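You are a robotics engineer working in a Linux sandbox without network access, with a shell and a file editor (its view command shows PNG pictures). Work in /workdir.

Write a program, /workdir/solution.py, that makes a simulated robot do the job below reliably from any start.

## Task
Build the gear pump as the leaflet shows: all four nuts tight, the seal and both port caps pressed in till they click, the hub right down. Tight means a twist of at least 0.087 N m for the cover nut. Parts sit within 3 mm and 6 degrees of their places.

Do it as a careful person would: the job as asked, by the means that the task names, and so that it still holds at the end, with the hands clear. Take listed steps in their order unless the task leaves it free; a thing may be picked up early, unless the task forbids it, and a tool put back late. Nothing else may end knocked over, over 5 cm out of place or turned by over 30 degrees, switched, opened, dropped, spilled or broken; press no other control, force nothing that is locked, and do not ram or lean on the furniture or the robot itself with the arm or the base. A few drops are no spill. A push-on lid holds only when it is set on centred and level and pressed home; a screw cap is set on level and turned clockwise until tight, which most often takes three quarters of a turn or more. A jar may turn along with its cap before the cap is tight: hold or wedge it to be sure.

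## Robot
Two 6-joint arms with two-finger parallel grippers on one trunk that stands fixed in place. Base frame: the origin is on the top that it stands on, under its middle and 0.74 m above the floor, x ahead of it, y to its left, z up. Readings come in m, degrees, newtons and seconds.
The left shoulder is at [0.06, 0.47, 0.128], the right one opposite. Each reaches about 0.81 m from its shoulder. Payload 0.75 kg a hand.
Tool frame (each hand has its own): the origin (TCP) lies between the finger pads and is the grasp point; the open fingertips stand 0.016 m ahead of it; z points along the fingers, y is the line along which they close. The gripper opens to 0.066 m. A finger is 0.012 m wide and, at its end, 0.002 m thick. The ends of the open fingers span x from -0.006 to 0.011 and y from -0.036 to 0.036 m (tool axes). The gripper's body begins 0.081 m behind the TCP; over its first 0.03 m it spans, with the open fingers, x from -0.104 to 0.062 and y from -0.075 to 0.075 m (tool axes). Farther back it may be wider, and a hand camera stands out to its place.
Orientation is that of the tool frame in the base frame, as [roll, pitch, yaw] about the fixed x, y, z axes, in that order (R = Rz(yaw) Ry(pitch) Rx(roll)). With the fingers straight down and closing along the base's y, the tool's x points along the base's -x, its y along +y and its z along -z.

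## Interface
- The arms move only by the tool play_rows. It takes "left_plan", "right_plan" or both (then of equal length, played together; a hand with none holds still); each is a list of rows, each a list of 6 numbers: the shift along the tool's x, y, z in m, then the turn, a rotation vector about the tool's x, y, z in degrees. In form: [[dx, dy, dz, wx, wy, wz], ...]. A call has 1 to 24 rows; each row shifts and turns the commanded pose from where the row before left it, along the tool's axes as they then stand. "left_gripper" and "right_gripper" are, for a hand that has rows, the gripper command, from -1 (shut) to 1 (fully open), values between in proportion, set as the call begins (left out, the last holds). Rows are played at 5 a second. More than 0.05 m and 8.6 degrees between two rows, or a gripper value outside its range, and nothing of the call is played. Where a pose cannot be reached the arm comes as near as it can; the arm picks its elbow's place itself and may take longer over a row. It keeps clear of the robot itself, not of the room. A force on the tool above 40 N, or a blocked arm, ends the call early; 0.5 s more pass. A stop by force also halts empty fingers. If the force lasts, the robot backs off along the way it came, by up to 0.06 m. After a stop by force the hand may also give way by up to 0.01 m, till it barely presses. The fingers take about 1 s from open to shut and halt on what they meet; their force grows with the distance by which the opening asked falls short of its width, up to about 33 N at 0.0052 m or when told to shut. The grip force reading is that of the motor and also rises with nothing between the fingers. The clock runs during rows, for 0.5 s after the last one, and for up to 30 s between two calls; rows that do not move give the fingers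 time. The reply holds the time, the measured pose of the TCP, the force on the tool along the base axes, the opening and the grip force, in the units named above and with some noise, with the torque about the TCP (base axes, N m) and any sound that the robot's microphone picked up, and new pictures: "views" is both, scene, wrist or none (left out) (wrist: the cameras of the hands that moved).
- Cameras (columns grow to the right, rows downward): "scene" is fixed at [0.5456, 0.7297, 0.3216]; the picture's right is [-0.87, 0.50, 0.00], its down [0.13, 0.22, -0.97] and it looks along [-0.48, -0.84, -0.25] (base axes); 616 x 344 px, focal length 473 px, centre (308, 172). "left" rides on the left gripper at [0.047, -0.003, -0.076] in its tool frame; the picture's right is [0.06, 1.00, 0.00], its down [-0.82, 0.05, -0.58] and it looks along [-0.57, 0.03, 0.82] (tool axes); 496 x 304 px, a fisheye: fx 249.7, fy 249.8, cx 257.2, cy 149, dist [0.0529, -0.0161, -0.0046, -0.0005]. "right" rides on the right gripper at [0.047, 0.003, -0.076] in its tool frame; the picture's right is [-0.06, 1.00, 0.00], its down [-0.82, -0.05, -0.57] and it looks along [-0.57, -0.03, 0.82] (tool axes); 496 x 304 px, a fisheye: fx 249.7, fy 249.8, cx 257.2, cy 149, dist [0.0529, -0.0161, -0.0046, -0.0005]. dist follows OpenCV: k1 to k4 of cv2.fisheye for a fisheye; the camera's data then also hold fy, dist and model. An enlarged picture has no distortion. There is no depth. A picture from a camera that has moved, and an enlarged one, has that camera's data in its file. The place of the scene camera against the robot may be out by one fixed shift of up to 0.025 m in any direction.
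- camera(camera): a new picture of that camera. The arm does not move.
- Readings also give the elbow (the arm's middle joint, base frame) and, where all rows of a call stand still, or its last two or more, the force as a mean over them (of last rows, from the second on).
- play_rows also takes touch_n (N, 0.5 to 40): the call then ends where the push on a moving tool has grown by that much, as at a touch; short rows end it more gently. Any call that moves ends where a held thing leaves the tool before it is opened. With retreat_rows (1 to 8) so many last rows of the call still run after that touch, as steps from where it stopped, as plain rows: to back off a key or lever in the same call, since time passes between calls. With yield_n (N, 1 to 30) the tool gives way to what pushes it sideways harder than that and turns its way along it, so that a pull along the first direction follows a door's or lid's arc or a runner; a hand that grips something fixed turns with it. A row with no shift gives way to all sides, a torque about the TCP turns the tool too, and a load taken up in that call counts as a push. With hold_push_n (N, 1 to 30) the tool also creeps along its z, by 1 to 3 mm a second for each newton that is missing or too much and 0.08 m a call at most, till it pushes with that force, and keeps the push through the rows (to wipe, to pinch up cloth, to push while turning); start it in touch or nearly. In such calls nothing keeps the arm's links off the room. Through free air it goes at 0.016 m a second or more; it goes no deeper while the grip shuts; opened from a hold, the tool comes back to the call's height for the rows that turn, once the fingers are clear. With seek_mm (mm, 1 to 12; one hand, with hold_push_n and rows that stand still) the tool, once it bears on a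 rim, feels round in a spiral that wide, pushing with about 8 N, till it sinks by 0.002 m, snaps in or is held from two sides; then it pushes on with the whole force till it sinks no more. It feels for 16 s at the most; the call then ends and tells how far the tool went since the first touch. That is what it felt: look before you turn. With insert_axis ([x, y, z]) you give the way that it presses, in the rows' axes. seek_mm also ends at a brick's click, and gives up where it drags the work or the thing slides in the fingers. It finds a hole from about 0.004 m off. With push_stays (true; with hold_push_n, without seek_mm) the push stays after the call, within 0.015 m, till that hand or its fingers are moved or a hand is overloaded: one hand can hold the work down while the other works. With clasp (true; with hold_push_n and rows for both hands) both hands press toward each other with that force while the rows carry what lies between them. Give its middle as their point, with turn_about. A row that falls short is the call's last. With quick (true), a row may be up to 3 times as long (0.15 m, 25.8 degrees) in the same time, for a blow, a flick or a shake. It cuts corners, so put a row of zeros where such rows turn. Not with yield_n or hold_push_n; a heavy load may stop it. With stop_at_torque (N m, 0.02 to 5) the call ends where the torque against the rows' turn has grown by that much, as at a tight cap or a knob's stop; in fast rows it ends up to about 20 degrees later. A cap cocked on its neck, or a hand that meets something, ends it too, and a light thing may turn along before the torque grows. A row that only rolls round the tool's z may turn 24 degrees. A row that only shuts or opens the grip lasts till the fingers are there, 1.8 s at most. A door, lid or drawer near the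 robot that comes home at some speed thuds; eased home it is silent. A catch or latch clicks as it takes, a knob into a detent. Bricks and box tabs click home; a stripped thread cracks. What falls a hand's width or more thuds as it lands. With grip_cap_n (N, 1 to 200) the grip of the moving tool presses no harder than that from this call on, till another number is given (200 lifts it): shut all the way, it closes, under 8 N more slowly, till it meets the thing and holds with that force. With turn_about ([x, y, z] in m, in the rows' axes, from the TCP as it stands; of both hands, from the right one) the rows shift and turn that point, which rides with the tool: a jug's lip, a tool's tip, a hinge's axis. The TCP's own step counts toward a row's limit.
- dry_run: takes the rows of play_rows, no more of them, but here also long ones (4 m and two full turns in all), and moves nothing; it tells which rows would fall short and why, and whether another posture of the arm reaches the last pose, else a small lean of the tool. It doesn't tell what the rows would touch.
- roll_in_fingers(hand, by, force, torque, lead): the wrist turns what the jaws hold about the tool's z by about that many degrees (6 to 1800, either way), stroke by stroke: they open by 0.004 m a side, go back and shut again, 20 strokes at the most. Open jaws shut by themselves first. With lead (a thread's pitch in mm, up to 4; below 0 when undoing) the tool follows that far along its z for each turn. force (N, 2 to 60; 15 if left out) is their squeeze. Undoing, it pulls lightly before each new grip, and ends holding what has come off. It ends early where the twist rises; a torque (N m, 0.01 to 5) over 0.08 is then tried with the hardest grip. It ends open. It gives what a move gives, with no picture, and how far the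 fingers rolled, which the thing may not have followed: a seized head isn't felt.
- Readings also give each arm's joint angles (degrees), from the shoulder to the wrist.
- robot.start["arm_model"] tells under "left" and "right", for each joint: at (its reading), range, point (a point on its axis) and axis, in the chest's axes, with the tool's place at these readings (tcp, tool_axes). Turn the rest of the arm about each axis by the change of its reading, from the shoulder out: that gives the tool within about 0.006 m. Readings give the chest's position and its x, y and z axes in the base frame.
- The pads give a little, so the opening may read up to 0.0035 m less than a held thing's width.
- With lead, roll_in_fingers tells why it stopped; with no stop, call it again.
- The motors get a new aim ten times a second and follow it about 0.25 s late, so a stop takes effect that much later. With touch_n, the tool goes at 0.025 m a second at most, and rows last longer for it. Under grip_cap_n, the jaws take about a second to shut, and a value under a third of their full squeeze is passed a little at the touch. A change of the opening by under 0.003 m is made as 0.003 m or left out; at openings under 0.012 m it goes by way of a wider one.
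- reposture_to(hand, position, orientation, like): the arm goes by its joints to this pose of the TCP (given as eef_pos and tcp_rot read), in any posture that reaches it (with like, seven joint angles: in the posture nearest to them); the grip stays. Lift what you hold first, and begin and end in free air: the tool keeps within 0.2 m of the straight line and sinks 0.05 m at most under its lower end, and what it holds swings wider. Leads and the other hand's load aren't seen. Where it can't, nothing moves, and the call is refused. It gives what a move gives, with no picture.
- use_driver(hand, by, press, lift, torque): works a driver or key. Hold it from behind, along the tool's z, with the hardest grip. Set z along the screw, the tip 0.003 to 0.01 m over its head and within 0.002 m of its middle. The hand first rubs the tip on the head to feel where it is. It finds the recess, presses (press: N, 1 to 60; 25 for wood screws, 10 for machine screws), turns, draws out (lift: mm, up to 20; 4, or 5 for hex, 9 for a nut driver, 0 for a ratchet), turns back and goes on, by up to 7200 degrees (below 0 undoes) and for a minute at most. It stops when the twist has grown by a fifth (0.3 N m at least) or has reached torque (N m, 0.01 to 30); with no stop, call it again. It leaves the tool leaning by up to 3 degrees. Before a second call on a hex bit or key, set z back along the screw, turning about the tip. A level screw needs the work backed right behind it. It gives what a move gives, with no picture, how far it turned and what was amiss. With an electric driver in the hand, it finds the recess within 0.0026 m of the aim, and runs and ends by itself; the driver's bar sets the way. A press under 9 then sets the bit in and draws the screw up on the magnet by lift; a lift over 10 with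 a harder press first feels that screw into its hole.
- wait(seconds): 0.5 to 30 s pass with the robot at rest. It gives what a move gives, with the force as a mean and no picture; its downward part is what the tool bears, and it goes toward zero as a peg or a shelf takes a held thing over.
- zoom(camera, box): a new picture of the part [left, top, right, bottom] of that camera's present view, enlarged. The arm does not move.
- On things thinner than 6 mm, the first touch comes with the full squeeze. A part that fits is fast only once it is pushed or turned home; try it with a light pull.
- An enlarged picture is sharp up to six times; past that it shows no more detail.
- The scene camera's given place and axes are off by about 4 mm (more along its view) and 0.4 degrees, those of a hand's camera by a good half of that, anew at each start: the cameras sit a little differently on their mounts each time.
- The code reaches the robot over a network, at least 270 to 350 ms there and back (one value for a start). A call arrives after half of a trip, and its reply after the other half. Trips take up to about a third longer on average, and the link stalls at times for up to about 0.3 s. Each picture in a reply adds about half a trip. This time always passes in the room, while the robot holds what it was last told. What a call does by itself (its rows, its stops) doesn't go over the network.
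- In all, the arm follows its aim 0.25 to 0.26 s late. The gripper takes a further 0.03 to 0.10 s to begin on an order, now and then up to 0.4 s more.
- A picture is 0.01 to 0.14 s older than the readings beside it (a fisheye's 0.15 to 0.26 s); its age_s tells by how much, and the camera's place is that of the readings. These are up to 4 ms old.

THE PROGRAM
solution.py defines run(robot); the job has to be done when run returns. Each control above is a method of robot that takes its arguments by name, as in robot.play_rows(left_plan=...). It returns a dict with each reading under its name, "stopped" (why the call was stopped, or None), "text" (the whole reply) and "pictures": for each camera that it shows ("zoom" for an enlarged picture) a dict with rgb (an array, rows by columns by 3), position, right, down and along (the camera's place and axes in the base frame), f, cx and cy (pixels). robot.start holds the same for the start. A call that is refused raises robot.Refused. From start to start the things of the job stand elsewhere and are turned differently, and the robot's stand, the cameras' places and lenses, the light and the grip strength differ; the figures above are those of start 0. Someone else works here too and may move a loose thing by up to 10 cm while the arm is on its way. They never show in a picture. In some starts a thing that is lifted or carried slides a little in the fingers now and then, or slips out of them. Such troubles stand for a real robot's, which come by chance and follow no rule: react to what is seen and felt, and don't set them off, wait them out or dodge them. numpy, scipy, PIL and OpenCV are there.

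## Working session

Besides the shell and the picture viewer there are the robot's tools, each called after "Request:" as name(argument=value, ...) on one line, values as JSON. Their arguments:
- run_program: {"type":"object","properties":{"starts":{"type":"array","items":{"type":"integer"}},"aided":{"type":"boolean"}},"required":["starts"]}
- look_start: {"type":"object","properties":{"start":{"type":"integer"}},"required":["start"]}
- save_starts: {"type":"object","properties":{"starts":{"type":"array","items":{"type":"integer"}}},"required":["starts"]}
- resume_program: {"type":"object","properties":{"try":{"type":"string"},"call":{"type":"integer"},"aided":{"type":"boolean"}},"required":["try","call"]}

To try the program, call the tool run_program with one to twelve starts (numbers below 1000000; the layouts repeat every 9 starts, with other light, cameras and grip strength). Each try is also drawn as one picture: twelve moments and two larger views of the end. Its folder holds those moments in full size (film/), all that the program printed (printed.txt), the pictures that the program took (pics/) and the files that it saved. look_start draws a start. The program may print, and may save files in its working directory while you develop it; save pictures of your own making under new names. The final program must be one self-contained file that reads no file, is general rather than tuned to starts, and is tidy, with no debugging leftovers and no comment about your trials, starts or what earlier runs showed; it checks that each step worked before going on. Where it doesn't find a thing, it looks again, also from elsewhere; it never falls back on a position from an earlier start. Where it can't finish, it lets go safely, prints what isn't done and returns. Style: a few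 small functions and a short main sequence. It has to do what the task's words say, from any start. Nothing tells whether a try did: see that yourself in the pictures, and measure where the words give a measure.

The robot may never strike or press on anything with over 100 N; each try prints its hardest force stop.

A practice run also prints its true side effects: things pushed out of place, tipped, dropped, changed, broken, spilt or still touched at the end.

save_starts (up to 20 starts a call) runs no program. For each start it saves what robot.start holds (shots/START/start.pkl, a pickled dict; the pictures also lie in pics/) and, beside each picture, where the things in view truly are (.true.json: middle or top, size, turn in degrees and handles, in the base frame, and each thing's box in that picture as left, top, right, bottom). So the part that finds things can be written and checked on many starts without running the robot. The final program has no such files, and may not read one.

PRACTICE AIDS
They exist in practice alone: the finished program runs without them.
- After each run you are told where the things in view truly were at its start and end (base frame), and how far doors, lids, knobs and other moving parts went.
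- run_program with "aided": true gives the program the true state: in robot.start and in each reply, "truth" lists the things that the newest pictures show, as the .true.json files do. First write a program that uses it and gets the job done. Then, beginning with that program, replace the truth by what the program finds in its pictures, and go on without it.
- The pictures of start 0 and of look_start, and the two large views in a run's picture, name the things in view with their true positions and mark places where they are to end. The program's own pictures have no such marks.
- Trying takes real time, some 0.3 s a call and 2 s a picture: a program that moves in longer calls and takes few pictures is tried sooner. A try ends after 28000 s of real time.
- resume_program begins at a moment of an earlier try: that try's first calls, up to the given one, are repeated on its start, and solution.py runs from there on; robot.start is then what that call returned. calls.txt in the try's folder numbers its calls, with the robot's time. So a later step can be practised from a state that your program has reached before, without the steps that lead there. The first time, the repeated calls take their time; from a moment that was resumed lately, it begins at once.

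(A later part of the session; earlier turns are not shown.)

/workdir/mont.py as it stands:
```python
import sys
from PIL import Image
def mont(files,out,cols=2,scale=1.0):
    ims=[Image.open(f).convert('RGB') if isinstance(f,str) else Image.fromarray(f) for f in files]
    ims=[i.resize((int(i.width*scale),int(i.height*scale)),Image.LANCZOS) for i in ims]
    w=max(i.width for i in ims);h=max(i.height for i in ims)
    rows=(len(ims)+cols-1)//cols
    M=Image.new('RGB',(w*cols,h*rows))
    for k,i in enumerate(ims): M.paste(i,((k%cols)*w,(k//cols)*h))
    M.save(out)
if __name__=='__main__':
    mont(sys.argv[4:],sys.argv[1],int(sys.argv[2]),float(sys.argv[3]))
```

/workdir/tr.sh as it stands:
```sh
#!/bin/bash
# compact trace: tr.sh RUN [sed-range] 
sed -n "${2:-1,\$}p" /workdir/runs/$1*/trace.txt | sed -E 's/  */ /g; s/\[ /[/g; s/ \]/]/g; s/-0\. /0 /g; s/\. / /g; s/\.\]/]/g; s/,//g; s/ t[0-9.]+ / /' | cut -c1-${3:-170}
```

```bash
cd /workdir && cat src/70_fit* src/80_job*; cat dev/harness.py dev/j.py build.sh
```

```text
# ---------------------------------------------------------------- fitting the parts

HOPS = [(0, 0, 0), (1, 0, 0), (-1, 0, 0), (0, 0, 1), (0, 0, -1), (0, 1, 0), (0, -1, 0), (1, 1, -1), (-1, -1, 1),
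        (1, -1, 1), (-1, 1, -1), (2, 0, 0), (-2, 0, 0), (0, 0, 2), (0, 0, -2)]


@dataclass(eq=False)
class Step:
    """Where a part's foot belongs in the fixture, and how far above that it first meets something and is let go."""
    side: str
    part: Part
    seat: tuple
    mouth: float
    stop: float
    home: object = None     # what is done before it is let go
    finish: object = None   # and after


def look_in_hand(arm, grasped):
    """Corrects the held part's place in the fingers by a picture: it may have slid along them."""
    shape = arm.part.shape
    view = look_at(arm, shape, arm.tool @ grasped, 16)
    pads = view.tool @ pose(arm.part.pad, 0, TIP - 4)
    guesses = [view.tool @ pose(z=slide) @ grasped for slide in (0, -2.5, 2.5, 5, 7.5)]
    places = [view.fit(shape, guess, [0.4, 0.3, 1.2, 0.3, 1.5, 2.5], 0.7, pads)[0] for guess in guesses]
    best = max(places, key=lambda place: view.support(shape, place) - 0.02 * norm((place - guesses[0])[:3, 3]))
    arm.held = inv(view.tool) @ best


def lower(arm, seat, mouth, stop):
    """Takes the held part down its seat's axis, with a push where it binds. Tells whether it got to the stop."""
    height, pace = max(mouth - 5.5, stop), 1.5
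    while True:
        tool = arm.placing(seat, height)
        arm.move(tool, pace=pace)
        entered = arm.height_over(seat) < mouth - 2.5
        if arm.miss(tool)[2] > 2 and (entered or arm.reading("force") < 5):
            arm.move(tool, push=max(13 - arm.miss(tool)[2], 3) if entered else 3)
            arm.move(tool, pace=pace)
        if arm.miss(tool)[2] > 2.5 or height == stop:
            return arm.miss(tool)[2] <= 2.5
        height, pace = max(height - 12, stop), 2.2


def best_turn(arm, seat):
    """The seat turned, within the held part's symmetry, to where the arm is at ease and clear of the robot."""
    period, facing = arm.part.shape.period or 15, arm.facing + (15 if arm.part.shape is NUT else 0)
    ways = sorted(variants(seat, range(0, 360, period)), key=lambda way: abs(wrap(yaw(arm.placing(way)) - facing)))
    return next((way for way in ways[:1 + 100 // period] if arm.reaches(arm.route(arm.placing(way)), 8)), ways[0])


def insert(arm, step, seat):
    """Feels the held part onto its seat, beside the first aim if need be, and lets it go there."""
    part, grasped, seat = step.part, arm.held, best_turn(arm, seat)
    arm.travel(arm.placing(seat, max(step.mouth + 15, STUD_TOP + 5 - step.seat[2] - part.tips)))
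    for along, across, turn in HOPS:
        look_in_hand(arm, grasped)
        aim = pose(*apply(pose(wz=yaw(arm.tool)), (along, across, 0))) @ seat @ pose(wz=turn * part.play)
        arm.arrive(arm.placing(aim, step.mouth + 5))
        if lower(arm, aim, step.mouth, step.stop):
            if step.home:
                step.home(arm, aim)
            return let_go(arm)
        arm.move(arm.placing(aim, step.mouth + 9), pace=4)
    raise Trouble(f"the {part.name} does not go in")


def settle(arm, seat):
    """Sets the part down with a light push."""
    arm.move(arm.placing(seat), push=6)
    arm.move(arm.placing(seat, arm.height_over(seat)))


def press(arm, part, seat):
    """Presses the part in with a fingertip on either side of its middle, harder each time, till it clicks."""
    tool = downward(*seat[:2, 3], seat[2, 3] + part.shape.top, arm.facing) @ pose(x=-3.5)
    arm.move(pose(z=28) @ tool, pace=4)
    arm.grip(17.3 if part.shape is SEAL else 8)
    arm.arrive(pose(z=21) @ tool)
    height = 6.5
    for force in 9, 14, 19, 24, 29, 33, 33:
        arm.move(pose(z=height) @ tool, pace=1.5, push=force)
        height = arm.miss(tool)[2] - 0.5
        if arm.clicked:
            break
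    arm.move(pose(z=height + 5) @ tool, pace=2)
    if not arm.clicked:
        raise Trouble(f"the {part.name} does not click")


def start_thread(arm, seat):
    arm.move(arm.placing(seat, 6), pace=1, push=3)
    arm.roll(wrap(yaw(arm.tool) - 60))
    arm.turned = 0


def screw(arm, part, seat):
    """Runs the nut down with the fingers, half a turn at a time, till it is so tight that it forces them apart."""
    arm.move(downward(*seat[:2, 3], seat[2, 3] + 5.5, 60), pace=2, opening=18)
    arm.way = np.full(6, 0.5)
    arm.play([arm.goal + arm.lag(arm.goal)])
    idle, twists, width = [0.07], [0], part.width
    for _ in range(20):
        arm.roll(-180)
        arm.grip(0)
        width, end = min(width, arm.opening), arm.turned + 180
        while arm.turned < end:
            by = 180 if arm.turned < 1980 else 30 if twists[-1] < 0.04 else 10 if max(twists[-3:]) < 0.11 else 5
            by = min(by, end - arm.turned)
            arm.turned += by
            arm.roll(by)
            twists.append(arm.reading("wrist_torque") - np.median(idle))
            if twists[-1] > 0.18 or max(twists[-3:]) > 0.08 and arm.opening > width + 0.6:
                arm.roll(-3)
                return arm.grip(18)
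            if twists[-1] < 0.04:
                idle.append(arm.reading("wrist_torque"))
        arm.grip(18)
    raise Trouble("the nut does not come tight")


DOWELS = Part("dowel", DOWEL, 8, 32, 0.4, rests=(4, 0))
PLATES = Part("wear plate", PLATE, 56, -3, 0.75, (90, 270), rests=(16, 0), play=0.8, hue=0)
GEAR_CASE = Part("gear case", CASE, 56, 4, 0.75, (90, 270), play=0.8)
DRIVE_GEAR = Part("drive gear", DRIVE, 12, 48, 0.5, rests=(4, 0))
IDLER_GEAR = Part("idler gear", IDLER, 12, 36, 0.5, rests=(4, 0), play=4)
FRONT_COVER = Part("front cover", COVER, 56, 4, 0.75, (90, 270), play=0.8)
WASHERS = Part("washer", WASHER, 16.7, -2.5, 0.7, rests=(16, 8, 0))
FALLEN_NUTS = Part("nut", FALLEN_NUT, 10.4, 2.5, 0.7, (0, 180), (-27,), (8, 0))
NUTS = Part("nut", NUT, 10, 1.5, 0.8, range(30, 360, 60), (0,), (8, 16.5, 0), pad=0, fallen=FALLEN_NUTS)
RED_PORT_CAP = Part("red cap", RED_CAP, 15.6, 8, 0.45, rests=(10, 14, 0), hue=0)
BLUE_PORT_CAP = Part("blue cap", BLUE_CAP, 17.6, 8, 0.45, rests=(10, 14, 0), hue=2)
SHAFT_SEAL = Part("seal", SEAL, 22, 8.5, 0.7, rests=(12, 18, 0), squeeze=5, hue=0)
COUPLING_HUB = Part("hub", HUB, 29.3, 4, 0.6, play=5)

STEPS = [
    *(Step("right", DOWELS, (x, 0, -14), 14, 1, settle) for x in (DOWEL_X, -DOWEL_X)),
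    Step("right", PLATES, (0, 0, 0), STUD_TOP, 4),
    Step("right", GEAR_CASE, (0, 0, 4), STUD_TOP - 4, 0, settle),
    Step("right", DRIVE_GEAR, (0, 0.3 - GEAR_Y, -9), 20, 1, settle),
    Step("right", IDLER_GEAR, (0, GEAR_Y - 0.4, -9), 20, 4),
    Step("right", PLATES, (0, 0, 24), SHAFT_TOP - 24, 4),
    Step("left", FRONT_COVER, (0, 0, 28), SHAFT_TOP - 28, 0, settle),
    *(Step("left", WASHERS, (x, y, 48), STUD_TOP - 48, 6) for x, y in STUDS),
    *(Step("left", NUTS, (x, y, 51), STUD_TOP - 51, 7, start_thread, screw) for x, y in STUDS),
    Step("right", RED_PORT_CAP, (-PORT_X, PORT_Y, 43), 5, 4.5, settle, press),
    Step("right", BLUE_PORT_CAP, (PORT_X, PORT_Y, 43), 5, 4.5, settle, press),
    Step("right", SHAFT_SEAL, (0, -GEAR_Y, 40), SHAFT_TOP - 40, 9.5, finish=press),
    Step("left", COUPLING_HUB, (0, -GEAR_Y, 57.3), SHAFT_TOP - 57.3, 1, settle),
]


# ---------------------------------------------------------------- the job

class Job:
    """The arms, what is still in the trays, and what has been fitted (in the fixture's frame)."""

    def __init__(self, robot):
        self.arms = {side: Arm(robot, side) for side in ("left", "right")}
        self.busy, self.fitted, self.slots = None, {}, {}
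        for tray_shape, slots in SLOTS.items():
            for shape, slot in slots:
                self.slots.setdefault(shape, []).append((tray_shape, slot))

    def use(self, side):
        """Parks the other arm and gives this one; with no side, parks both."""
        if self.busy and self.busy.side != side:
            self.busy.travel(downward(300, 430 * self.busy.sign, 200, self.busy.facing), OPEN)
        self.busy = self.arms.get(side)
        return self.busy

    def screens(self, arm):
        base = arm.places[FIXTURE]
        return [(FIXTURE, base)] + [(step.part.shape, base @ place) for step, place in self.fitted.items()]

    def seat(self, arm, step):
        """The step's seat as this arm finds it. The idler and the hub are turned to suit the drive gear."""
        drive = sum(yaw(place) for done, place in self.fitted.items() if done.part is DRIVE_GEAR)
        return arm.places[FIXTURE] @ pose(*step.seat, wz={IDLER: 15 - drive, HUB: drive}.get(step.part.shape, 0))


def inspect(job, arm, step, seat, least):
    """Looks at the seat, from a second side if need be. Gives the part's place if it is seen on the seat's axis."""
    shape = step.part.shape
    turns = range(-30, 30, 3) if shape is NUT else range(-15, 16, 3) if shape in (IDLER, DRIVE, HUB) else (0,)
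    for side in 0, 45:
        arm.move(downward(*seat[:2, 3], SAFE_Z - 5, arm.facing + side) @ pose(x=10), opening=OPEN)
        view = look_at(arm, shape, seat, 20, job.screens(arm))
        guesses = variants(seat, turns, np.arange(0, step.mouth + 1, 2))
        support, place = view.search(shape, guesses, [0.5, 0.5, 2, 0.3, 0.3, 4], 0.8)
        if support > least and (place - seat)[2, 3] > -2.5 and coloured(view, step.part, place):
            return place
    return None


def work(job, arm, step, seat, place):
    """Does what is left of the step, given the part's place if it is over the seat. Tells whether all went well."""
    try:
        if place is None:
            fetch(job, arm, step.part, seat)
        elif not step.finish and not pick(job, arm, step.part, place, seat):
            raise Trouble(f"the {step.part.name} sticks above its seat")
        if arm.part:
            insert(arm, step, seat)
        if step.finish:
            step.finish(arm, step.part, seat)
        return True
    except Trouble as trouble:
        print(f"{trouble}; trying again")
        return False


def install(job, step):
    """Does one step till the part is seen to sit on its seat."""
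    arm, place = job.use(step.side), None
    seat, arm.last_seen, arm.bumps = job.seat(arm, step), None, []
    for _ in range(5):
        done = work(job, arm, step, seat, place)
        if not arm.part and arm.opening < 14:
            arm.grip(18)
        rise(arm)
        place = None if arm.part else inspect(job, arm, step, seat, 0.35 if done else 0.55)
        if place is not None and (place - seat)[2, 3] < 5.5 and (done or not step.finish):
            job.fitted[step] = inv(arm.places[FIXTURE]) @ pose(*seat[:3, 3], wz=yaw(place))
            return
    raise Trouble(f"the {step.part.name} could not be fitted")


def withdraw(job):
    """Puts back what a hand still holds, and parks the arms."""
    arm = job.busy
    if arm.part:
        put_down(arm, arm.placing(arm.last_seen))
    job.use(None)


def run(robot):
    job = Job(robot)
    try:
        for side in job.arms:
            survey(job.use(side))
        for step in STEPS:
            install(job, step)
    except (Trouble, robot.Refused) as trouble:
        print(f"Stopped: {trouble}. Not fitted:", ", ".join(step.part.name for step in STEPS if step not in job.fitted))
    try:
        withdraw(job)
    except (Trouble, robot.Refused) as trouble:
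        print(f"The arm could not be parked: {trouble}")
# ---------------------------------------------------------------- dev harness
import pickle as _pk, time as _tm, traceback as _tb, base64 as _b64, zlib as _zl
np.set_printoptions(precision=2,suppress=True,linewidth=200)
LOG=[];EV=[];TXT=[]
def say(*a): TXT.append(' '.join(str(np.round(x,2)) if isinstance(x,(float,np.ndarray,np.floating)) else str(x) for x in a))
def sname(s): return next((k for k,v in globals().items() if v is s and k.isupper()),'fingers' if s is not None else 'None')
class Spy:
    def __init__(s,r): s._r=r;s.start=r.start;s.Refused=r.Refused;s.n=0;s.clock=r.start.get('clock',0)
    def __getattr__(s,k):
        def f(**kw):
            s.n+=1
            try: r=getattr(s._r,k)(**kw)
            except s.Refused as e: say('REFUSED',k,e);LOG.append(dict(call=k,kw=kw,n=s.n,refused=str(e)));raise
            LOG.append(dict(call=k,kw=kw,n=s.n,r=r));s.clock=r.get('clock',s.clock)
            if k not in('zoom','camera','dry_run'):
                ex=[l for l in r['text'].split('\n') if not l.startswith(('clock','left_','right_','chest','left joints','right joints'))]
                if ex: say('   #',s.n,k,' | '.join(ex)[:400])
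            return r
        return f
def _wrap(cls,name,after):
    f=getattr(cls,name)
    def g(self,*a,**k):
        r=f(self,*a,**k);after(self,r,*a,**k);return r
    setattr(cls,name,g)
def _rep(arm,tag,T,k):
    e=arm.miss(T);R=arm.reply;h=arm.side
    say(f'  {arm.robot.n} t{arm.robot.clock} {h[0]} {tag}',np.round(apply(T,(0,0,16)),1),'err',np.round(e,1),np.round(unpose(arm.tool@inv(T))[3:],1),'F',R[h+'_force'],'w',round(arm.opening,1),{a:b for a,b in k.items() if a in('push',)} or '')
    EV.append(dict(ev='move',tag=tag,n=arm.robot.n,side=h,goal=arm.goal,q=arm.q,aim=arm.aim,way=arm.way,k=k,T=T,tool=arm.tool))
def _moved(arm,r,*tools,**k): _rep(arm,'mv',tools[-1],k)
def _arrived(arm,r,tool,*a,**k): _rep(arm,'ARR',tool,k)
def _gripped(arm,r,o,*a,**k): say(f'  {arm.robot.n} grip {o:.1f} -> w {arm.opening:.1f} f',arm.reply[arm.side+'_grasp_force'],np.round(apply(arm.tool,(0,0,16)),1))
_wrap(Arm,'arrive',_arrived);_wrap(Arm,'grip',_gripped)
def _looked(arm,v,*a,**k):
    v.n=arm.robot.n;say(f'  {v.n} look f{v.focal:.0f}');EV.append(dict(ev='look',n=v.n,side=arm.side,camera=v.camera,tool=v.tool,q=v.q,opening=arm.opening,at=a[0],screens=[(sname(s),p) for s,p in v.screens]))
DEPTH=[0]
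def _rec(v,shape,guess,place,tag):
    EV.append(dict(ev='fit',n=v.n,shape=sname(shape),guess=guess,place=place,camera=v.camera,tool=v.tool,opening=getattr(v,'opening',66),screens=[(sname(s),p) for s,p in v.screens]))
    u=unpose(level(place));say(f'    {tag}@{v.n}',sname(shape),np.round(u[[0,1,2,5]],1),'d',np.round(unpose(inv(guess)@place),1),'sup',v.support(shape,place))
def _fitted(v,r,shape,place,*a,**k):
    if sname(shape)!='fingers' and not DEPTH[0]: _rec(v,shape,place,r[0],'fit')
_s0=View.search
def _s1(v,shape,guesses,*a,**k):
    DEPTH[0]+=1
    try: r=_s0(v,shape,guesses,*a,**k)
    finally: DEPTH[0]-=1
    _rec(v,shape,guesses[len(guesses)//2],r[1],'search');return r
View.search=_s1
def _noted(arm,r,*a): say('    cal',arm.offset,unpose(inv(arm.given_mount)@arm.mount),float(arm.lift),'last',np.round(arm.misfit[-6:],1),'rms',float(arm.misfit.std()))
_wrap(Arm,'move',_moved);_wrap(Arm,'look',_looked);_wrap(View,'fit',_fitted);_wrap(Arm,'note',_noted)
_l0=Arm.look
def _l1(arm,*a,**k):
    v=_l0(arm,*a,**k);v.opening=arm.opening;return v
Arm.look=_l1
import builtins as _bi
def print(*a): say('TROUBLE',*a);_bi.print(f'[{SPY.n}]',*a)
def _rolled(arm,r,by): say(f'  {arm.robot.n} roll {by:.0f} turned {arm.turned} T',arm.reply[arm.side+'_wrist_torque'][2],'w',round(arm.opening,1),np.round(apply(arm.tool,(0,0,16)),1))
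_wrap(Arm,'roll',_rolled)
def _reached(arm,r,tools,room): say(f'  {arm.robot.n} reach',r,room,np.round(apply(tools[-1],(0,0,16))),'q',np.round(arm.joints_for(tools[-1])))
_wrap(Arm,'reaches',_reached)
def _after(name,fn):
    f=globals()[name]
    def g(*a,**k):
        t=_tm.process_time();r=f(*a,**k);fn(r,_tm.process_time()-t,*a,**k);return r
    globals()[name]=g
_after('inspect',lambda r,t,job,arm,step,seat,least: say('CHECK',step.part.name,'least',least,None if r is None else np.round(unpose(inv(seat)@r),1)))
_after('choose_grip',lambda r,t,arm,part,place,seat,opening,rods: say('  GRIP',part.name,r,'clear',None if r is None else float(clearance(grasp(part,place,r),opening,rods)),'cpu',t))
_after('spot',lambda r,t,arm,view,part,centre,radius: say('  SPOT',sname(part.shape),np.round(centre),[np.round(p[:3,3]).tolist() for p in r],'cpu',t))
_after('look_in_hand',lambda r,t,arm,grasped: say('  HAND',np.round(unpose(arm.held@inv(grasped))[3:],1),np.round((arm.held-grasped)[:3,3],1)))
_after('pick',lambda r,t,job,arm,part,guess,seat: say('  PICK',part.name,r))
_after('lower',lambda r,t,arm,seat,mouth,stop: say('  LOWER',r,float(arm.height_over(seat))))
import io as _io
STATE=None;SNAPS={}
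class _P(_pk.Pickler):
    def persistent_id(s,o):
        if o is SPY: return 'SPY'
        if type(o).__name__=='Step': return ('STEP',STEPS.index(o))
        if type(o).__name__=='Part': return ('PART',[x.part for x in STEPS].index(o)) if sname(o)=='fingers' else sname(o)
        if type(o).__name__=='Shape':
            n=sname(o);return n if n!='fingers' else None
        if isinstance(o,type) and o.__name__ in('Arm','View','Shape','Part','Job'): return o.__name__
class _U(_pk.Unpickler):
    def persistent_load(s,n): return globals()[n] if isinstance(n,str) else STEPS[n[1]] if n[0]=='STEP' else STEPS[n[1]].part
def snap(obj):
    b=_io.BytesIO();_P(b).dump(obj);SNAPS[SPY.n]=_zl.compress(b.getvalue());say('SNAP',SPY.n)
def restore(): return _U(_io.BytesIO(_zl.decompress(STATE['snap']))).load() if STATE and STATE.get('snap') else None
def dump():
    _pk.dump(dict(log=LOG,ev=EV,start=SPY.start,snaps=SNAPS),open('log.pkl','wb'));open('trace.txt','w').write('\n'.join(TXT)+'\n')
def run(robot):
    global SPY,STATE
    SPY=Spy(robot);t=_tm.time()
    if robot.start['clock']>0:
        STATE=_pk.loads(_zl.decompress(_b64.b64decode(STATE_B64)));SPY.n=STATE['n']
        SPY.start=dict(STATE['start'],**{k:v for k,v in robot.start.items() if k not in('pictures','arm_model')})
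    try: main(SPY)
    except Exception: _bi.print(_tb.format_exc()[-900:]);say(_tb.format_exc())
    finally: _bi.print('calls',SPY.n,'clock',SPY.clock,'real',round(_tm.time()-t));dump()
_i0=install
def install(job,step):
    snap(job);say('STEP',STEPS.index(step),step.part.name,'t',SPY.clock);_i0(job,step)
_m0=main
def main(robot):
    job=restore()
    if job is None: return _m0(robot)
    for a in job.arms.values(): a.read(robot.start)
    try:
        for step in STEPS:
            if step not in job.fitted: install(job,step)
    except (Trouble,robot.Refused) as t: print('Stopped',t)
    withdraw(job)
#!/bin/bash
# build.sh [test.py] : dev build (with harness); build.sh final : clean build
cd /workdir
if [ "$1" = final ]; then cat src/[0-9]*.py > solution.py; else
cat src/[0-9]*.py | sed 's/^def run(robot)/def main(robot)/' > solution.py; cat dev/harness.py "$@" >> solution.py; fi
python3 -m py_compile solution.py && wc -l solution.py
```

```bash
cd /workdir && ls runs | tail -15; ls runs/029_start309; cat runs/029_start309/printed.txt | head -20; cat dev/sum.py; cat dev/lib.py; cat dev/blk.sh
```

```text
028_start209
028_start210
028_start211
029_start300
029_start301
029_start302
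029_start303
029_start304
029_start305
029_start306
029_start307
029_start308
029_start309
029_start310
029_start311
calls.txt
film
film.png
log.pkl
pics
printed.txt
solution.py
trace.txt
calls 1002 clock 2317.4 real 2627
import sys,glob,re
def c(s): return re.sub(r'\[ ','[',re.sub(r' +',' ',s)).replace('-0. ','0 ').replace('. ',' ').replace('.]',']').replace(' ]',']')
for run in sys.argv[1:]:
  for d in sorted(glob.glob(f'/workdir/runs/{run}*')):
    T=open(d+'/trace.txt').read();out=[];nuts=[];zs=[]
    for blk in T.split('\nSTEP ')[1:]:
        L=blk.split('\n');k=L[0].split()[0];o=[]
        for i,l in enumerate(L):
            if 'PICK' in l and 'False' in l: o.append('nopick')
            if 'LOWER False' in l: o.append('hop'+l.split()[-1])
            m=re.search(r'GRIP .*\((\d+), (-?\d+)\) clear (\S+)',l)
            if m and (float(m[3])<1.5 or m[2]!='0') and 'lean'+m[2]+'/'+m[3] not in o: o.append('lean'+m[2]+'/'+m[3])
            if 'GRIP' in l and 'None' in l: o.append('nogrip')
            m=re.search(r'HAND \[(.*)\] \[(.*)\]',l)
            if m and max(abs(float(x)) for x in m[2].split())>1.5: o.append('slid'+c('['+m[2]+']'))
            if l.startswith('TROUBLE'): o.append('T:'+l[8:75])
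            if l.startswith('CHECK'):
                s=re.findall(r'sup ([-\d.]+)',L[i-1]);m=re.search(r'\[(.*)\]',l)
                zs.append(f"{s[0] if s else ''}@{m[1].split()[2] if m else None}")
            if 'roll -3 ' in l: p=[x for x in L[:i] if ' roll ' in x][-1];nuts.append('/'.join(re.search(r'turned (\d+) T (\S+)',p).groups()))
        if sum('SPOT' in l for l in L)>4: o.append(f"spots{sum('SPOT' in l for l in L)}")
        if o: out.append(k+':'+' '.join(o))
    print('==',d.split('/')[-1],'; '.join(out)[:900]);print('   nuts',*nuts)
    if '-v' in sys.argv: print('   chk',' '.join(zs).replace('0.','.'))
"""loads the source pieces for offline work"""
import glob,pickle,sys,os,time
sys.path.insert(0,'/workdir')
from mont import mont
from scipy.optimize import least_squares
for _f in sorted(glob.glob('/workdir/src/[0-9]*.py')): exec(compile(open(_f).read(),_f,'exec'))
np.set_printoptions(precision=2,suppress=True,linewidth=200)
def load(run): return pickle.load(open(glob.glob(f'/workdir/runs/{run}*/log.pkl')[0],'rb'))
def camT(p): return frame([p['right'],p['down'],p['along']],p['position'])
def draw(v,shape,T,sc=1,col=(255,0,255),im=None):
    if im is None: im=cv2.resize(v.rgb,None,fx=sc,fy=sc,interpolation=cv2.INTER_CUBIC)
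    for u in (v.project(T,v.visible(shape,T)[:,:3])+.5)*sc-.5:
        x,y=int(round(u[0])),int(round(u[1]));im[y:y+1+(sc>1),x:x+1+(sc>1)]=col
    return im
def crop(v,im,T,r,sc,size=480,z=0):
    c=(v.project(T,np.array([0,0,z]))+.5)*sc;h=r*v.scale(T)*sc
    M=np.array([[size/2/h,0,size/2-c[0]*size/2/h],[0,size/2/h,size/2-c[1]*size/2/h]]);return cv2.warpAffine(im,M,(size,size),flags=cv2.INTER_CUBIC)
def overlay(v,items,T,r,size=480,z=0,text=''):
    """crop round T with the edge samples drawn afterwards"""
    im=crop(v,v.rgb,T,r,1,size,z);c=v.project(T,np.array([0,0,z]));k=size/2/(r*v.scale(T))
    for (shape,P),col in zip(items,[(255,0,255),(255,255,0),(0,255,255),(255,80,0)]*9):
        for u in (v.project(P,v.visible(shape,P)[:,:3])-c-.5)*k+size/2: cv2.circle(im,(int(round(u[0])),int(round(u[1]))),1,col,-1)
    cv2.putText(im,text,(4,16),0,.5,(255,255,0),1);return im
def bundle(views,Ts,model,par,free,spread,widths=(4,3,2,1.5,1.2,1,1,1,1),prior=1.0):
    par=dict(par);p0=dict(par);Ts=list(Ts);T0=list(Ts);n=len(Ts)
    for w in widths:
        S=model(par);obs=[]
        for v,T in zip(views,Ts):
            eye=apply(inv(T),v.camera[:3,3]);H=S.hulls;S.hulls=[];allr=S.samples(eye);S.hulls=H;vis=v.visible(S,T)
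            idx=np.array([np.abs(allr-r).sum(1).argmin() for r in vis]);px,nn=v.normals(T,vis);o,wt=v.offsets(px,nn,w);obs.append((idx,px+o[:,None]*nn,nn,np.sqrt(wt)/w,eye,len(allr),allr))
        dR=[]
        for k in free:
            d=[]
            for sg in(1e-3,-1e-3):
                S2=model(dict(par,**{k:par[k]+sg}));S2.hulls=[];d=[S2.samples(o[4]) for o in obs]
                if all(len(a)==o[5] for a,o in zip(d,obs)): d=[(a-o[6])[:,:3]/sg for a,o in zip(d,obs)];break
            dR.append(d)
        def f(x):
            r=[]
            for i,(v,T,o) in enumerate(zip(views,Ts,obs)):
                P=o[6][:,:3]+sum(x[6*n+j]*dR[j][i] for j in range(len(free)));TT=T@pose(*x[6*i:6*i+6])
                r+=[((v.project(TT,P[o[0]])-o[1])*o[2]).sum(1)*o[3],unpose(inv(T0[i])@TT)/spread]
            return np.r_[np.concatenate(r),[(par[k]+x[6*n+j]-p0[k])/prior for j,k in enumerate(free)]]
        s=least_squares(f,np.zeros(6*n+len(free)),max_nfev=4)
        for j,k in enumerate(free): par[k]+=s.x[6*n+j]
        Ts=[T@pose(*s.x[6*i:6*i+6]) for i,T in enumerate(Ts)]
    print({k:round(float(par[k]),2) for k in free},'support',[round(v.support(model(par),T),2) for v,T in zip(views,Ts)]);return Ts,par
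def views(L):
    R={e['n']:e for e in L['log']};V={}
    for e in L['ev']:
        if e['ev']=='look':
            v=View(R[e['n']]['r']['pictures']['zoom'],e['q'],fingers(e['opening'])[1],[(globals()[s],p) for s,p in e['screens']]);v.camera,v.tool,v.at,v.opening,v.n=e['camera'],e['tool'],e['at'],e['opening'],e['n'];V[e['n']]=v
    return V
def fits(L,n): return [e for e in L['ev'] if e['ev']=='fit' and e['n']==n]
def sheet(L,ns,cols=4,size=300,out='/tmp/a.png',dots=True):
    V=views(L);ims=[]
    for n in ns:
        v=V[n];im=cv2.resize(v.rgb,(size,size),interpolation=cv2.INTER_AREA);k=size/v.rgb.shape[0]
        last={}
        for e in fits(L,n): last[e['shape']]=e
        for e,col in zip(last.values() if dots else (),[(255,0,255),(0,255,255),(255,255,0)]*3):
            for u in (v.project(e['place'],v.visible(globals()[e['shape']],e['place'])[:,:3])+.5)*k: im[int(u[1]),int(u[0])]=col
        cv2.putText(im,str(n),(3,14),0,.5,(255,255,0),1);ims.append(im)
    mont(ims,out,cols)
def recal(L,side,V,good=0.7,verbose=True,start=None,skip=()):
    class Rb: start=L['start']
    arm=Arm(Rb,side);mine=[e['n'] for e in L['ev'] if e['ev']=='look' and e['side']==side];arm.opening=V[mine[0]].opening
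    find_fingers(arm,[V[n] for n in mine[:3]]);done=set();cal=arm.calibrate;k=0;arm.ns=[]
    for e in L['ev'][::1]:
        if e['ev']!='fit' or e['n'] not in mine or (e['n'],e['shape']) in done or e['n'] in skip or not e['shape'].endswith(('FIXTURE','TRAY')): continue
        v=V[e['n']];S=globals()[e['shape']];v.camera,v.tool=e['camera'],e['tool']
        if v.support(S,e['place'])<good or len(v.visible(S,e['place']))<100: continue
        done.add((e['n'],e['shape']));P,I=v.fit(S,e['place'],LOOSE);k+=1;arm.calibrate=cal if k<3 else (lambda:0);arm.note(v,S,P,I);arm.ns.append(e['n'])
    cal();cal()
    if verbose: print(side,arm.offset,round(arm.lift,1),unpose(inv(arm.given_mount)@arm.mount),{n:unpose(p)[[0,1,2,5]] for n in globals() for s,p in arm.places.items() if globals()[n] is s and n.isupper()})
    arm.shift={}
    for n in mine:
        old=next(e for e in L['ev'] if e['ev']=='look' and e['n']==n)['camera'];arm.update(V[n]);D=arm.shift[n]=V[n].camera@inv(old);V[n].screens=[(s,D@p) for s,p in V[n].screens]
    return arm
def shared(V,ns,T,model,par,free,spread=(.25,.25,.25,.15,.15,.4),widths=(6,4,3,2,1.5,1.2,1.2),prior=1.0):
    """one common place (x,y,yaw free via ox,oy,oa) for several views"""
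    def m(p):
        S=model(p);P=pose(p['ox'],p['oy'],0,wz=p['oa']);S2=Shape([np.c_[apply(P,S.edges[:,:3]),S.edges[:,3:]@P[:3,:3].T]],[(*apply(P,(x,y,0))[:2],r,a,b) for x,y,r,a,b in S.rods]);S2.hulls=[np.c_[h[:,:3]@P[:3,:3].T,h[:,3]-h[:,:3]@P[:3,:3].T@P[:3,3]] for h in S.hulls];return S2
    Ts,p=bundle([V[n] for n in ns],[T]*len(ns),m,dict(par,ox=0,oy=0,oa=0),free+['ox','oy','oa'],np.array(spread),widths,prior)
    return [t@pose(p['ox'],p['oy'],0,wz=p['oa']) for t in Ts],p
#!/bin/bash
# blk.sh RUN STEP [width] : trace of one step without the many search lines of overview pictures
f=$(ls /workdir/runs/$1*/trace.txt); a=$(grep -n "^STEP $2 " $f | cut -d: -f1); b=$(grep -n "^STEP $(($2+1)) " $f | cut -d: -f1)
/workdir/tr.sh $1 $a,${b:-\$} ${3:-140} | grep -v "stops so far: [0-9]* the hardest at [0-9]* N$" | awk '/search@|fit@/{k=$1; s=$NF; if(k!=pk){if(pk!="")print best; best=$0; bs=s} else if(s>bs){best=$0;bs=s}; pk=k; next} {if(pk!="")print best; pk=""; print}'
```

```bash
cd /workdir && dev/blk.sh 029_start309 4 170 | tail -45; dev/blk.sh 029_start309 5 170 | head -90
```

```text
STEP 4 drive gear t 403.7
 167 reach True 7 [62 -273 52] q [89 -22 144 1 55 -3]
 GRIP drive gear (270 0) clear 9.0 cpu 0.05
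 168 r mv [62.2 -273 109] err [-2.6 1.4 1.8] [0.8 0.2 0.1] F [0.9 0.1 2.1] w 63.8 
 169 look f604
 search@169 DRIVE [61.4 -274.9 -0.1 0.1] d [-0.9 -0.4 0.3 -0.2 0 -3] sup 0.77
 170 reach True 7 [61 -272 48] q [90 -21 144 1 54 -3]
 GRIP drive gear (270 0) clear 9.0 cpu 0.09
 171 r mv [61.4 -271.6 97.2] err [-2.8 1.5 1.7] [0.7 0.2 0.1] F [1.6 0.6 2.6] w 23.8 
 174 r ARR [61.4 -271.6 83.2] err [-0.2 0.7 -2.2] [0.2 -0.1 -0.1] F [1.2 2.9 0.4] w 23.8 
 175 look f628
 search@175 DRIVE [61.5 -275.1 0.5 0.2] d [0.1 -0.2 0.6 -0.3 0 0.1] sup 0.74
 176 r mv [61.5 -271.7 48.5] err [-0.6 0.2 0.3] [0.4 0 -0.3] F [0.0 1.4 1.8] w 23.8 
 177 grip 0.0 -> w 11.0 f 32.3 [61 -271.7 48.1]
 178 r mv [61.5 -271.7 73.5] err [-0.5 -1.6 -2.7] [-0.1 -0.1 -0.3] F [0.6 -0.1 -5.0] w 11.0 
 PICK drive gear True
 179 reach True 8 [108 4 68] q [84 27 80 1 71 -8]
 181 r mv [108.5 3.6 102.6] err [5.6 1 -1.9] [-0.3 0 -0] F [0.1 1.4 2.0] w 11.0 
 182 look f465
 fit@182 DRIVE [114.2 0.9 55.1 -0.2] d [0.2 -0.6 -0.6 -0.1 0 -0.2] sup 0.66
 HAND [0 0.1 0.2] [0.6 -0.2 -1.9]
 186 r ARR [108.3 4.1 90.7] err [1.1 0.1 0.2] [0.1 -0.1 0.2] F [0.6 0.6 0.2] w 11.0 
 187 r mv [108.3 4.1 80.2] err [0 1.4 0.3] [0.3 0 0.2] F [0.1 0.5 0.3] w 11.0 
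 188 r mv [108.3 4.1 68.2] err [-0.5 0.7 0.7] [0 0 0.2] F [0.3 0.0 1.6] w 11.0 
 189 r mv [108.3 4.1 66.7] err [-0.6 0.9 0.1] [0.1 0 0.2] F [0.8 1.8 1.6] w 11.0 
 LOWER True 1.14
 190 r mv [108.3 4.1 65.7] err [-0.5 0.6 -0.9] [0.2 0 -0.3] F [0.5 2.6 9.2] w 11.0 {'push': 6}
 191 r mv [108.3 4.1 64.8] err [-0.4 0.4 0] [0.1 -0.1 -0.3] F [-0.5 -7.0 0.9] w 11.0 
 192 grip 20.0 -> w 20.0 f 0.0 [107.5 3.4 63.3]
 193 r mv [108.3 4.1 116.5] err [-1 -0.2 -0.8] [0 -0.1 -0.2] F [0.3 -0.5 -3.6] w 20.0 
 194 r mv [108.5 -9.5 115] err [-0.7 0.7 0.7] [0.3 0.1 -0] F [-0.5 9.9 0.9] w 66.0 
 195 look f623
 search@195 DRIVE [107.8 0.1 21.1 -0.2] d [-0.6 -0.4 -8.9 0 0 -0.3] sup 0.77
CHECK drive gear least 0.35 [-0.6 -0.4 1.1 0 0 -0.3]
SNAP 195
STEP 5 idler gear t 471.2
STEP 5 idler gear t 471.2
 196 reach True 7 [62 -209 40] q [90 -7 134 1 51 -3]
 GRIP idler gear (270 0) clear 9.0 cpu 0.05
 197 r mv [62.1 -208.5 74.7] err [-4 1.2 0.2] [0.6 0 -0.2] F [0.2 0.7 2.6] w 66.0 
 198 look f725
 search@198 IDLER [61.7 -211 3.6 0.1] d [-0.4 0.5 -0.1 -0.1 0 -3] sup 0.73
 199 reach True 7 [62 -208 40] q [90 -7 133 1 51 -3]
 GRIP idler gear (270 0) clear 9.0 cpu 0.09
 200 r mv [61.7 -207.9 66.6] err [-3 0 0.8] [0.4 -0.2 -0.3] F [1.2 0.3 2.6] w 23.8 
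 204 r ARR [61.7 -208 52.6] err [0.3 -1 -0.5] [0 0 -0.4] F [0.9 1.4 2.8] w 23.8 
 205 look f850
 search@205 IDLER [61.9 -211.3 3.5 0.1] d [0.2 -0.3 -0.1 -0.2 0 0] sup 0.76
 206 r mv [61.9 -208.1 39.5] err [0.2 -0.6 -0.2] [0.2 0 -0.6] F [0.6 1.5 1.6] w 23.8 
 207 grip 0.0 -> w 11.0 f 31.8 [61.8 -209.3 38.8]
 208 r mv [61.9 -208.1 64.5] err [-0.1 -3.4 -2.3] [0 0 -0.4] F [-0.1 -1.0 -4.9] w 11.0 
 PICK idler gear True
 209 reach True 8 [108 28 55] q [85 33 72 1 73 -22]
 211 r mv [108 28.4 96.3] err [2.9 -2.4 -3.7] [-0.4 0.2 0.1] F [1.2 1.4 1.4] w 11.0 
 212 look f696
 fit@212 IDLER [111.6 24.1 57.5 15.1] d [0.2 -0.3 0.1 -0.2 0 -0.3] sup 0.7
 HAND [0 0.2 0.3] [0.3 -0.2 -0.1]
 216 r ARR [107.8 28.5 80.3] err [0.1 -0.9 -0.8] [-0.5 -0.1 -0.2] F [0.8 -0.8 1.1] w 11.0 
 217 r mv [107.8 28.5 69.8] err [-0.8 2 3.1] [0.3 -0.2 -0.1] F [0.3 5.6 9.1] w 11.0 
 LOWER False 17.56
 218 r mv [107.8 28.5 84.3] err [-1.2 0.1 -2.4] [-0.2 -0.1 -0.2] F [1.1 0.2 -4.5] w 11.0 
 219 look f696
 fit@219 IDLER [107.6 25.8 47.3 18] d [0.2 -1.2 0.8 -1.4 0 2.6] sup 0.42
 HAND [0.1 1.4 -2.6] [1.2 -0.2 -0.8]
 220 r ARR [108.1 27.8 79.6] err [0.2 0.1 0] [-0.2 -0.3 -0.1] F [0.7 -0.5 0.9] w 11.0 
 221 r mv [108.1 27.8 69.1] err [-0.8 2 3.9] [0.3 -0.2 -0.1] F [1.0 3.9 9.0] w 11.0 
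 LOWER False 18.42
 222 r mv [108.1 27.8 83.6] err [-1.1 0 -4.3] [-0.1 -0.2 -0.1] F [0.4 1.9 -4.7] w 11.0 
 223 look f696
 fit@223 IDLER [107.2 26.7 47.2 13.1] d [0.1 0 0.6 -0.2 0 0.5] sup 0.35
 HAND [0 0.2 -0.5] [0 -0.1 -3.1]
 226 r ARR [107.7 29.3 77.2] err [0.3 -0.1 -0.1] [-0.2 -0.1 0] F [0.2 -1.5 0.4] w 11.0 
 227 r mv [107.7 29.3 66.7] err [-1.1 2.9 5.5] [0.4 -0.1 0] F [0.0 0.4 8.5] w 11.0 
 LOWER False 20.02
 228 r mv [107.7 29.3 81.2] err [-1.1 0.3 -3.8] [0 -0.2 0.1] F [-0.1 2.5 -4.3] w 11.0 
 229 look f696
 fit@229 IDLER [107.5 26.9 45 16.6] d [0.2 -1.1 0.4 -1.7 -0.1 1.7] sup 0.37
 HAND [0.1 1.7 -1.7] [1.1 -0.2 -2.9]
 231 r ARR [107.7 28.4 77.6] err [0.5 0 0.4] [0.1 -0.1 -0.1] F [0.6 0.6 2.0] w 11.0 
 232 r mv [107.7 28.4 67.1] err [-0.6 1.9 5.9] [0.6 -0.1 -0.1] F [0.7 4.5 10.3] w 11.0 
 LOWER False 20.4
 233 r mv [107.7 28.4 81.6] err [-0.6 -0.4 -2.2] [0 -0.2 -0.4] F [0.6 -0.5 -4.5] w 11.0 
 234 look f696
 fit@234 IDLER [107.8 26.4 46.9 18.6] d [0.2 -0.9 0.4 -1.5 0 1.5] sup 0.37
 HAND [0.1 1.5 -1.5] [0.9 -0.2 -2.9]
 236 r ARR [108 28.5 77.5] err [-0.4 0 0.2] [-0.1 -0.1 -0.1] F [0.3 -0.6 0.8] w 10.8 
 237 r mv [108 28.5 67] err [-0.9 3.2 5.5] [0.7 -0.2 -0.1] F [0.7 3.8 8.1] w 10.8 
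 LOWER False 20.05
 238 r mv [108 28.5 81.5] err [-0.9 -0.3 -3.2] [-0.3 -0.2 -0.2] F [0.5 0.7 -4.5] w 10.8 
 239 look f696
 fit@239 IDLER [107.2 27.8 44 10.1] d [0.1 0.6 0.9 1.1 0 0.5] sup 0.31
 HAND [0 -1.1 -0.5] [-0.6 -0.1 -1]
 245 r ARR [108.9 28.5 79.4] err [0.1 -0.4 -1] [-0.1 0 -0.1] F [0.2 -0.5 1.4] w 11.0 
 246 r mv [108.9 28.5 68.9] err [-1.4 1.5 3.9] [0.4 0 -0.2] F [0.8 4.2 8.0] w 11.0 
 LOWER False 18.44
 247 r mv [108.9 28.5 83.4] err [-1.8 -0.7 -3.6] [0 0 -0.1] F [1.4 2.4 -5.1] w 11.0 
 248 look f696
 fit@248 IDLER [107.8 25.1 45.4 14.1] d [0.1 -0.3 0.9 -0.5 0.1 -0.5] sup 0.3
 HAND [-0.1 0.5 0.5] [0.3 -0.1 -0.9]
 249 r ARR [106.9 28.2 79.5] err [-0.2 0.2 0.8] [0.3 -0.2 -0.1] F [1.1 1.2 1.8] w 11.0 
 250 r mv [106.9 28.2 69] err [-0.4 1.1 4.6] [0.5 -0.2 -0.2] F [1.7 4.5 11.5] w 11.0 
 LOWER False 19.09
 251 r mv [106.9 28.2 83.5] err [-0.8 -0.2 -3.2] [0.1 -0.3 -0.3] F [0.1 2.0 -5.0] w 11.0 
 252 look f696
 fit@252 IDLER [106.8 26 48 13.3] d [0.2 -0.5 0.5 -0.9 0 -2.1] sup 0.36
 HAND [0 0.9 2.1] [0.5 -0.2 -3]
 256 r ARR [109.1 27.6 77.4] err [0.4 -0.3 -1.3] [-0.2 -0.1 -0.3] F [0.8 -1.9 0.6] w 11.0 
 257 r mv [109.1 27.6 66.9] err [0.3 1.8 7.2] [0.7 -0.3 -0.3] F [0.3 3.0 13.1] w 11.0 
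 LOWER False 21.71
 258 r mv [109.1 27.6 81.4] err [0 -1.4 -5.2] [-0.1 -0.3 -0.4] F [0.9 3.1 -5.3] w 11.0 
 259 look f696
 fit@259 IDLER [110.1 22.1 41.6 13.2] d [0.1 -2.9 -1.8 -4.7 0 0.2] sup 0.37
 HAND [0 0.8 -0.5] [0.5 -0.1 -0.9]
 261 r ARR [106.6 29.2 79.5] err [-0.6 0.1 0.1] [-0.3 0.1 0.2] F [0.6 1.2 0.7] w 11.0 
 262 r mv [106.6 29.2 69] err [-0.6 2.6 3.3] [0.5 -0.2 -0.3] F [1.4 4.6 8.4] w 11.0 
 LOWER False 17.82
 263 r mv [106.6 29.2 83.5] err [-1.9 -1 -3.4] [-0.3 0 -0.2] F [2.0 2.1 -5.0] w 11.0 
 264 look f696
 fit@264 IDLER [106.1 24.3 45.7 18.5] d [0.1 -2.8 -1.6 -4.4 0.1 -0.1] sup 0.31
 HAND [0 0.9 -0.3] [0.6 -0.1 -0.9]
 268 r ARR [107.1 27.1 79.4] err [-0.2 -0.1 -0.6] [-0.1 0.1 0.3] F [0.7 -0.3 2.2] w 11.0 
 269 r mv [107.1 27.1 68.9] err [-0.9 1.4 4.6] [0.2 0 0.2] F [1.4 3.3 11.9] w 11.0 
 LOWER False 19.09
 270 r mv [107.1 27.1 83.4] err [-1.4 -0.6 -4.3] [-0.1 0 0.2] F [-0.6 2.6 -5.0] w 11.0 
 271 look f696
 fit@271 IDLER [106.4 24.7 45 19.4] d [0.1 -0.7 1.1 -1 0.1 0.2] sup 0.31
```

```bash
cd /workdir && dev/blk.sh 029_start309 5 170 | tail -42; cat dev/a3.py; cd dev; python3 a3.py 029_start309 400 195 205 212 219 223 229 259 271
```

```text
 268 r ARR [107.1 27.1 79.4] err [-0.2 -0.1 -0.6] [-0.1 0.1 0.3] F [0.7 -0.3 2.2] w 11.0 
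 269 r mv [107.1 27.1 68.9] err [-0.9 1.4 4.6] [0.2 0 0.2] F [1.4 3.3 11.9] w 11.0 
 LOWER False 19.09
 270 r mv [107.1 27.1 83.4] err [-1.4 -0.6 -4.3] [-0.1 0 0.2] F [-0.6 2.6 -5.0] w 11.0 
 271 look f696
 fit@271 IDLER [106.4 24.7 45 19.4] d [0.1 -0.7 1.1 -1 0.1 0.2] sup 0.31
 HAND [-0.1 1 -0.2] [0.7 -0.1 -1.1]
 275 r ARR [108.6 29.9 79.3] err [-0.1 -0.3 -1.2] [-0.2 0.1 0.2] F [0.6 -0.1 0.9] w 11.0 
 276 r mv [108.6 29.9 68.8] err [-1.3 2.8 3.4] [0.3 -0.1 -0.3] F [1.0 1.2 7.5] w 11.0 
 LOWER False 17.94
 277 r mv [108.6 29.9 83.3] err [-1.7 -0.6 -3.1] [-0.3 0 -0.3] F [0.2 0.9 -4.9] w 11.0 
 278 look f696
 fit@278 IDLER [107.3 27.7 47.4 10.1] d [0.1 -0.4 0 -0.9 0.1 -0.7] sup 0.32
 HAND [-0.1 1.1 -0.2] [0.8 -0.1 -0.9]
 281 r ARR [108.2 26.5 79.5] err [-0.4 0 -0.2] [0.2 0.1 -0.2] F [0.4 -0.8 0.8] w 11.0 
 282 r mv [108.2 26.5 69] err [-0.4 0.8 4.6] [0.4 0.1 -0.1] F [1.6 1.9 8.7] w 11.0 
 LOWER False 19.11
 283 r mv [108.2 26.5 83.5] err [-1.2 -0.4 -0.6] [0.4 -0.1 -0.3] F [0.3 3.6 -3.4] w 11.0 
 284 look f696
 fit@284 IDLER [107.4 25 48.6 14.7] d [0.1 0 1 0 0 -0.1] sup 0.33
 HAND [0 0 0.1] [0 -0.1 -1]
 286 r ARR [107.4 30.3 79.3] err [-0.5 0 0.6] [0.2 0 -0.2] F [0.3 -0.2 0.8] w 11.0 
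 287 r mv [107.4 30.3 68.8] err [-0.4 2.8 3.1] [0.7 -0.1 -0.2] F [1.2 1.1 5.9] w 11.0 
 LOWER False 17.56
 288 r mv [107.4 30.3 83.3] err [-1.5 -1.7 -3.1] [-0.1 -0.1 -0.2] F [0.5 0.6 -5.2] w 11.0 
 289 look f696
 fit@289 IDLER [107.3 23.8 45.7 15.2] d [0.1 -3.2 -1.7 -5.1 0.1 0.1] sup 0.38
 HAND [0 5.1 -0.1] [3.2 -0.1 -0.8]
 290 r ARR [107.6 28.4 79.9] err [-0.5 0.1 -0.3] [0.1 -0.2 0.1] F [0.4 -1.8 1.4] w 11.0 
 291 r mv [107.6 28.4 69.4] err [-1.6 1.9 0.6] [0.3 -0.2 -0.3] F [-0.1 0.6 1.3] w 11.0 
 292 r mv [107.6 28.4 58.9] err [-1.6 3.2 2.7] [0.7 -0.3 -0.4] F [1.2 0.8 5.1] w 11.0 
 293 r mv [107.6 28.4 58.9] err [-1.2 1.4 -3.9] [0.2 -0.4 -0.4] F [0.1 -0.9 8.2] w 11.0 {'push': np.float64(10.269472659505157)}
 294 r mv [107.6 28.4 58.9] err [-1.2 1.4 -3.8] [0.1 -0.3 -0.3] F [1.3 0.4 1.2] w 11.0 
 LOWER True 0.22
 295 grip 20.0 -> w 20.0 f 0.8 [102.8 28.6 55.1]
 296 r mv [107.6 28.4 118.8] err [-4.3 -0.7 -0.6] [0.4 -0.1 -0.1] F [0.1 0.0 -3.6] w 20.0 
 297 r mv [108.5 16.6 115] err [-1.2 -0.7 -0.6] [0.4 0 0] F [-0.4 -9.3 -1.3] w 66.0 
 298 look f954
 search@298 IDLER [108.3 26.5 20.1 32.2] d [-0.2 -0.1 -9.9 -0.1 0.1 16.9] sup 0.79
CHECK idler gear least 0.35 [-0.2 -0.1 0.1 -0.1 0.1 16.9]
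SNAP 298
STEP 6 wear plate t 747.4
from lib import *
L=load(sys.argv[1]);sheet(L,[int(a) for a in sys.argv[3:]],4,int(sys.argv[2]))
```

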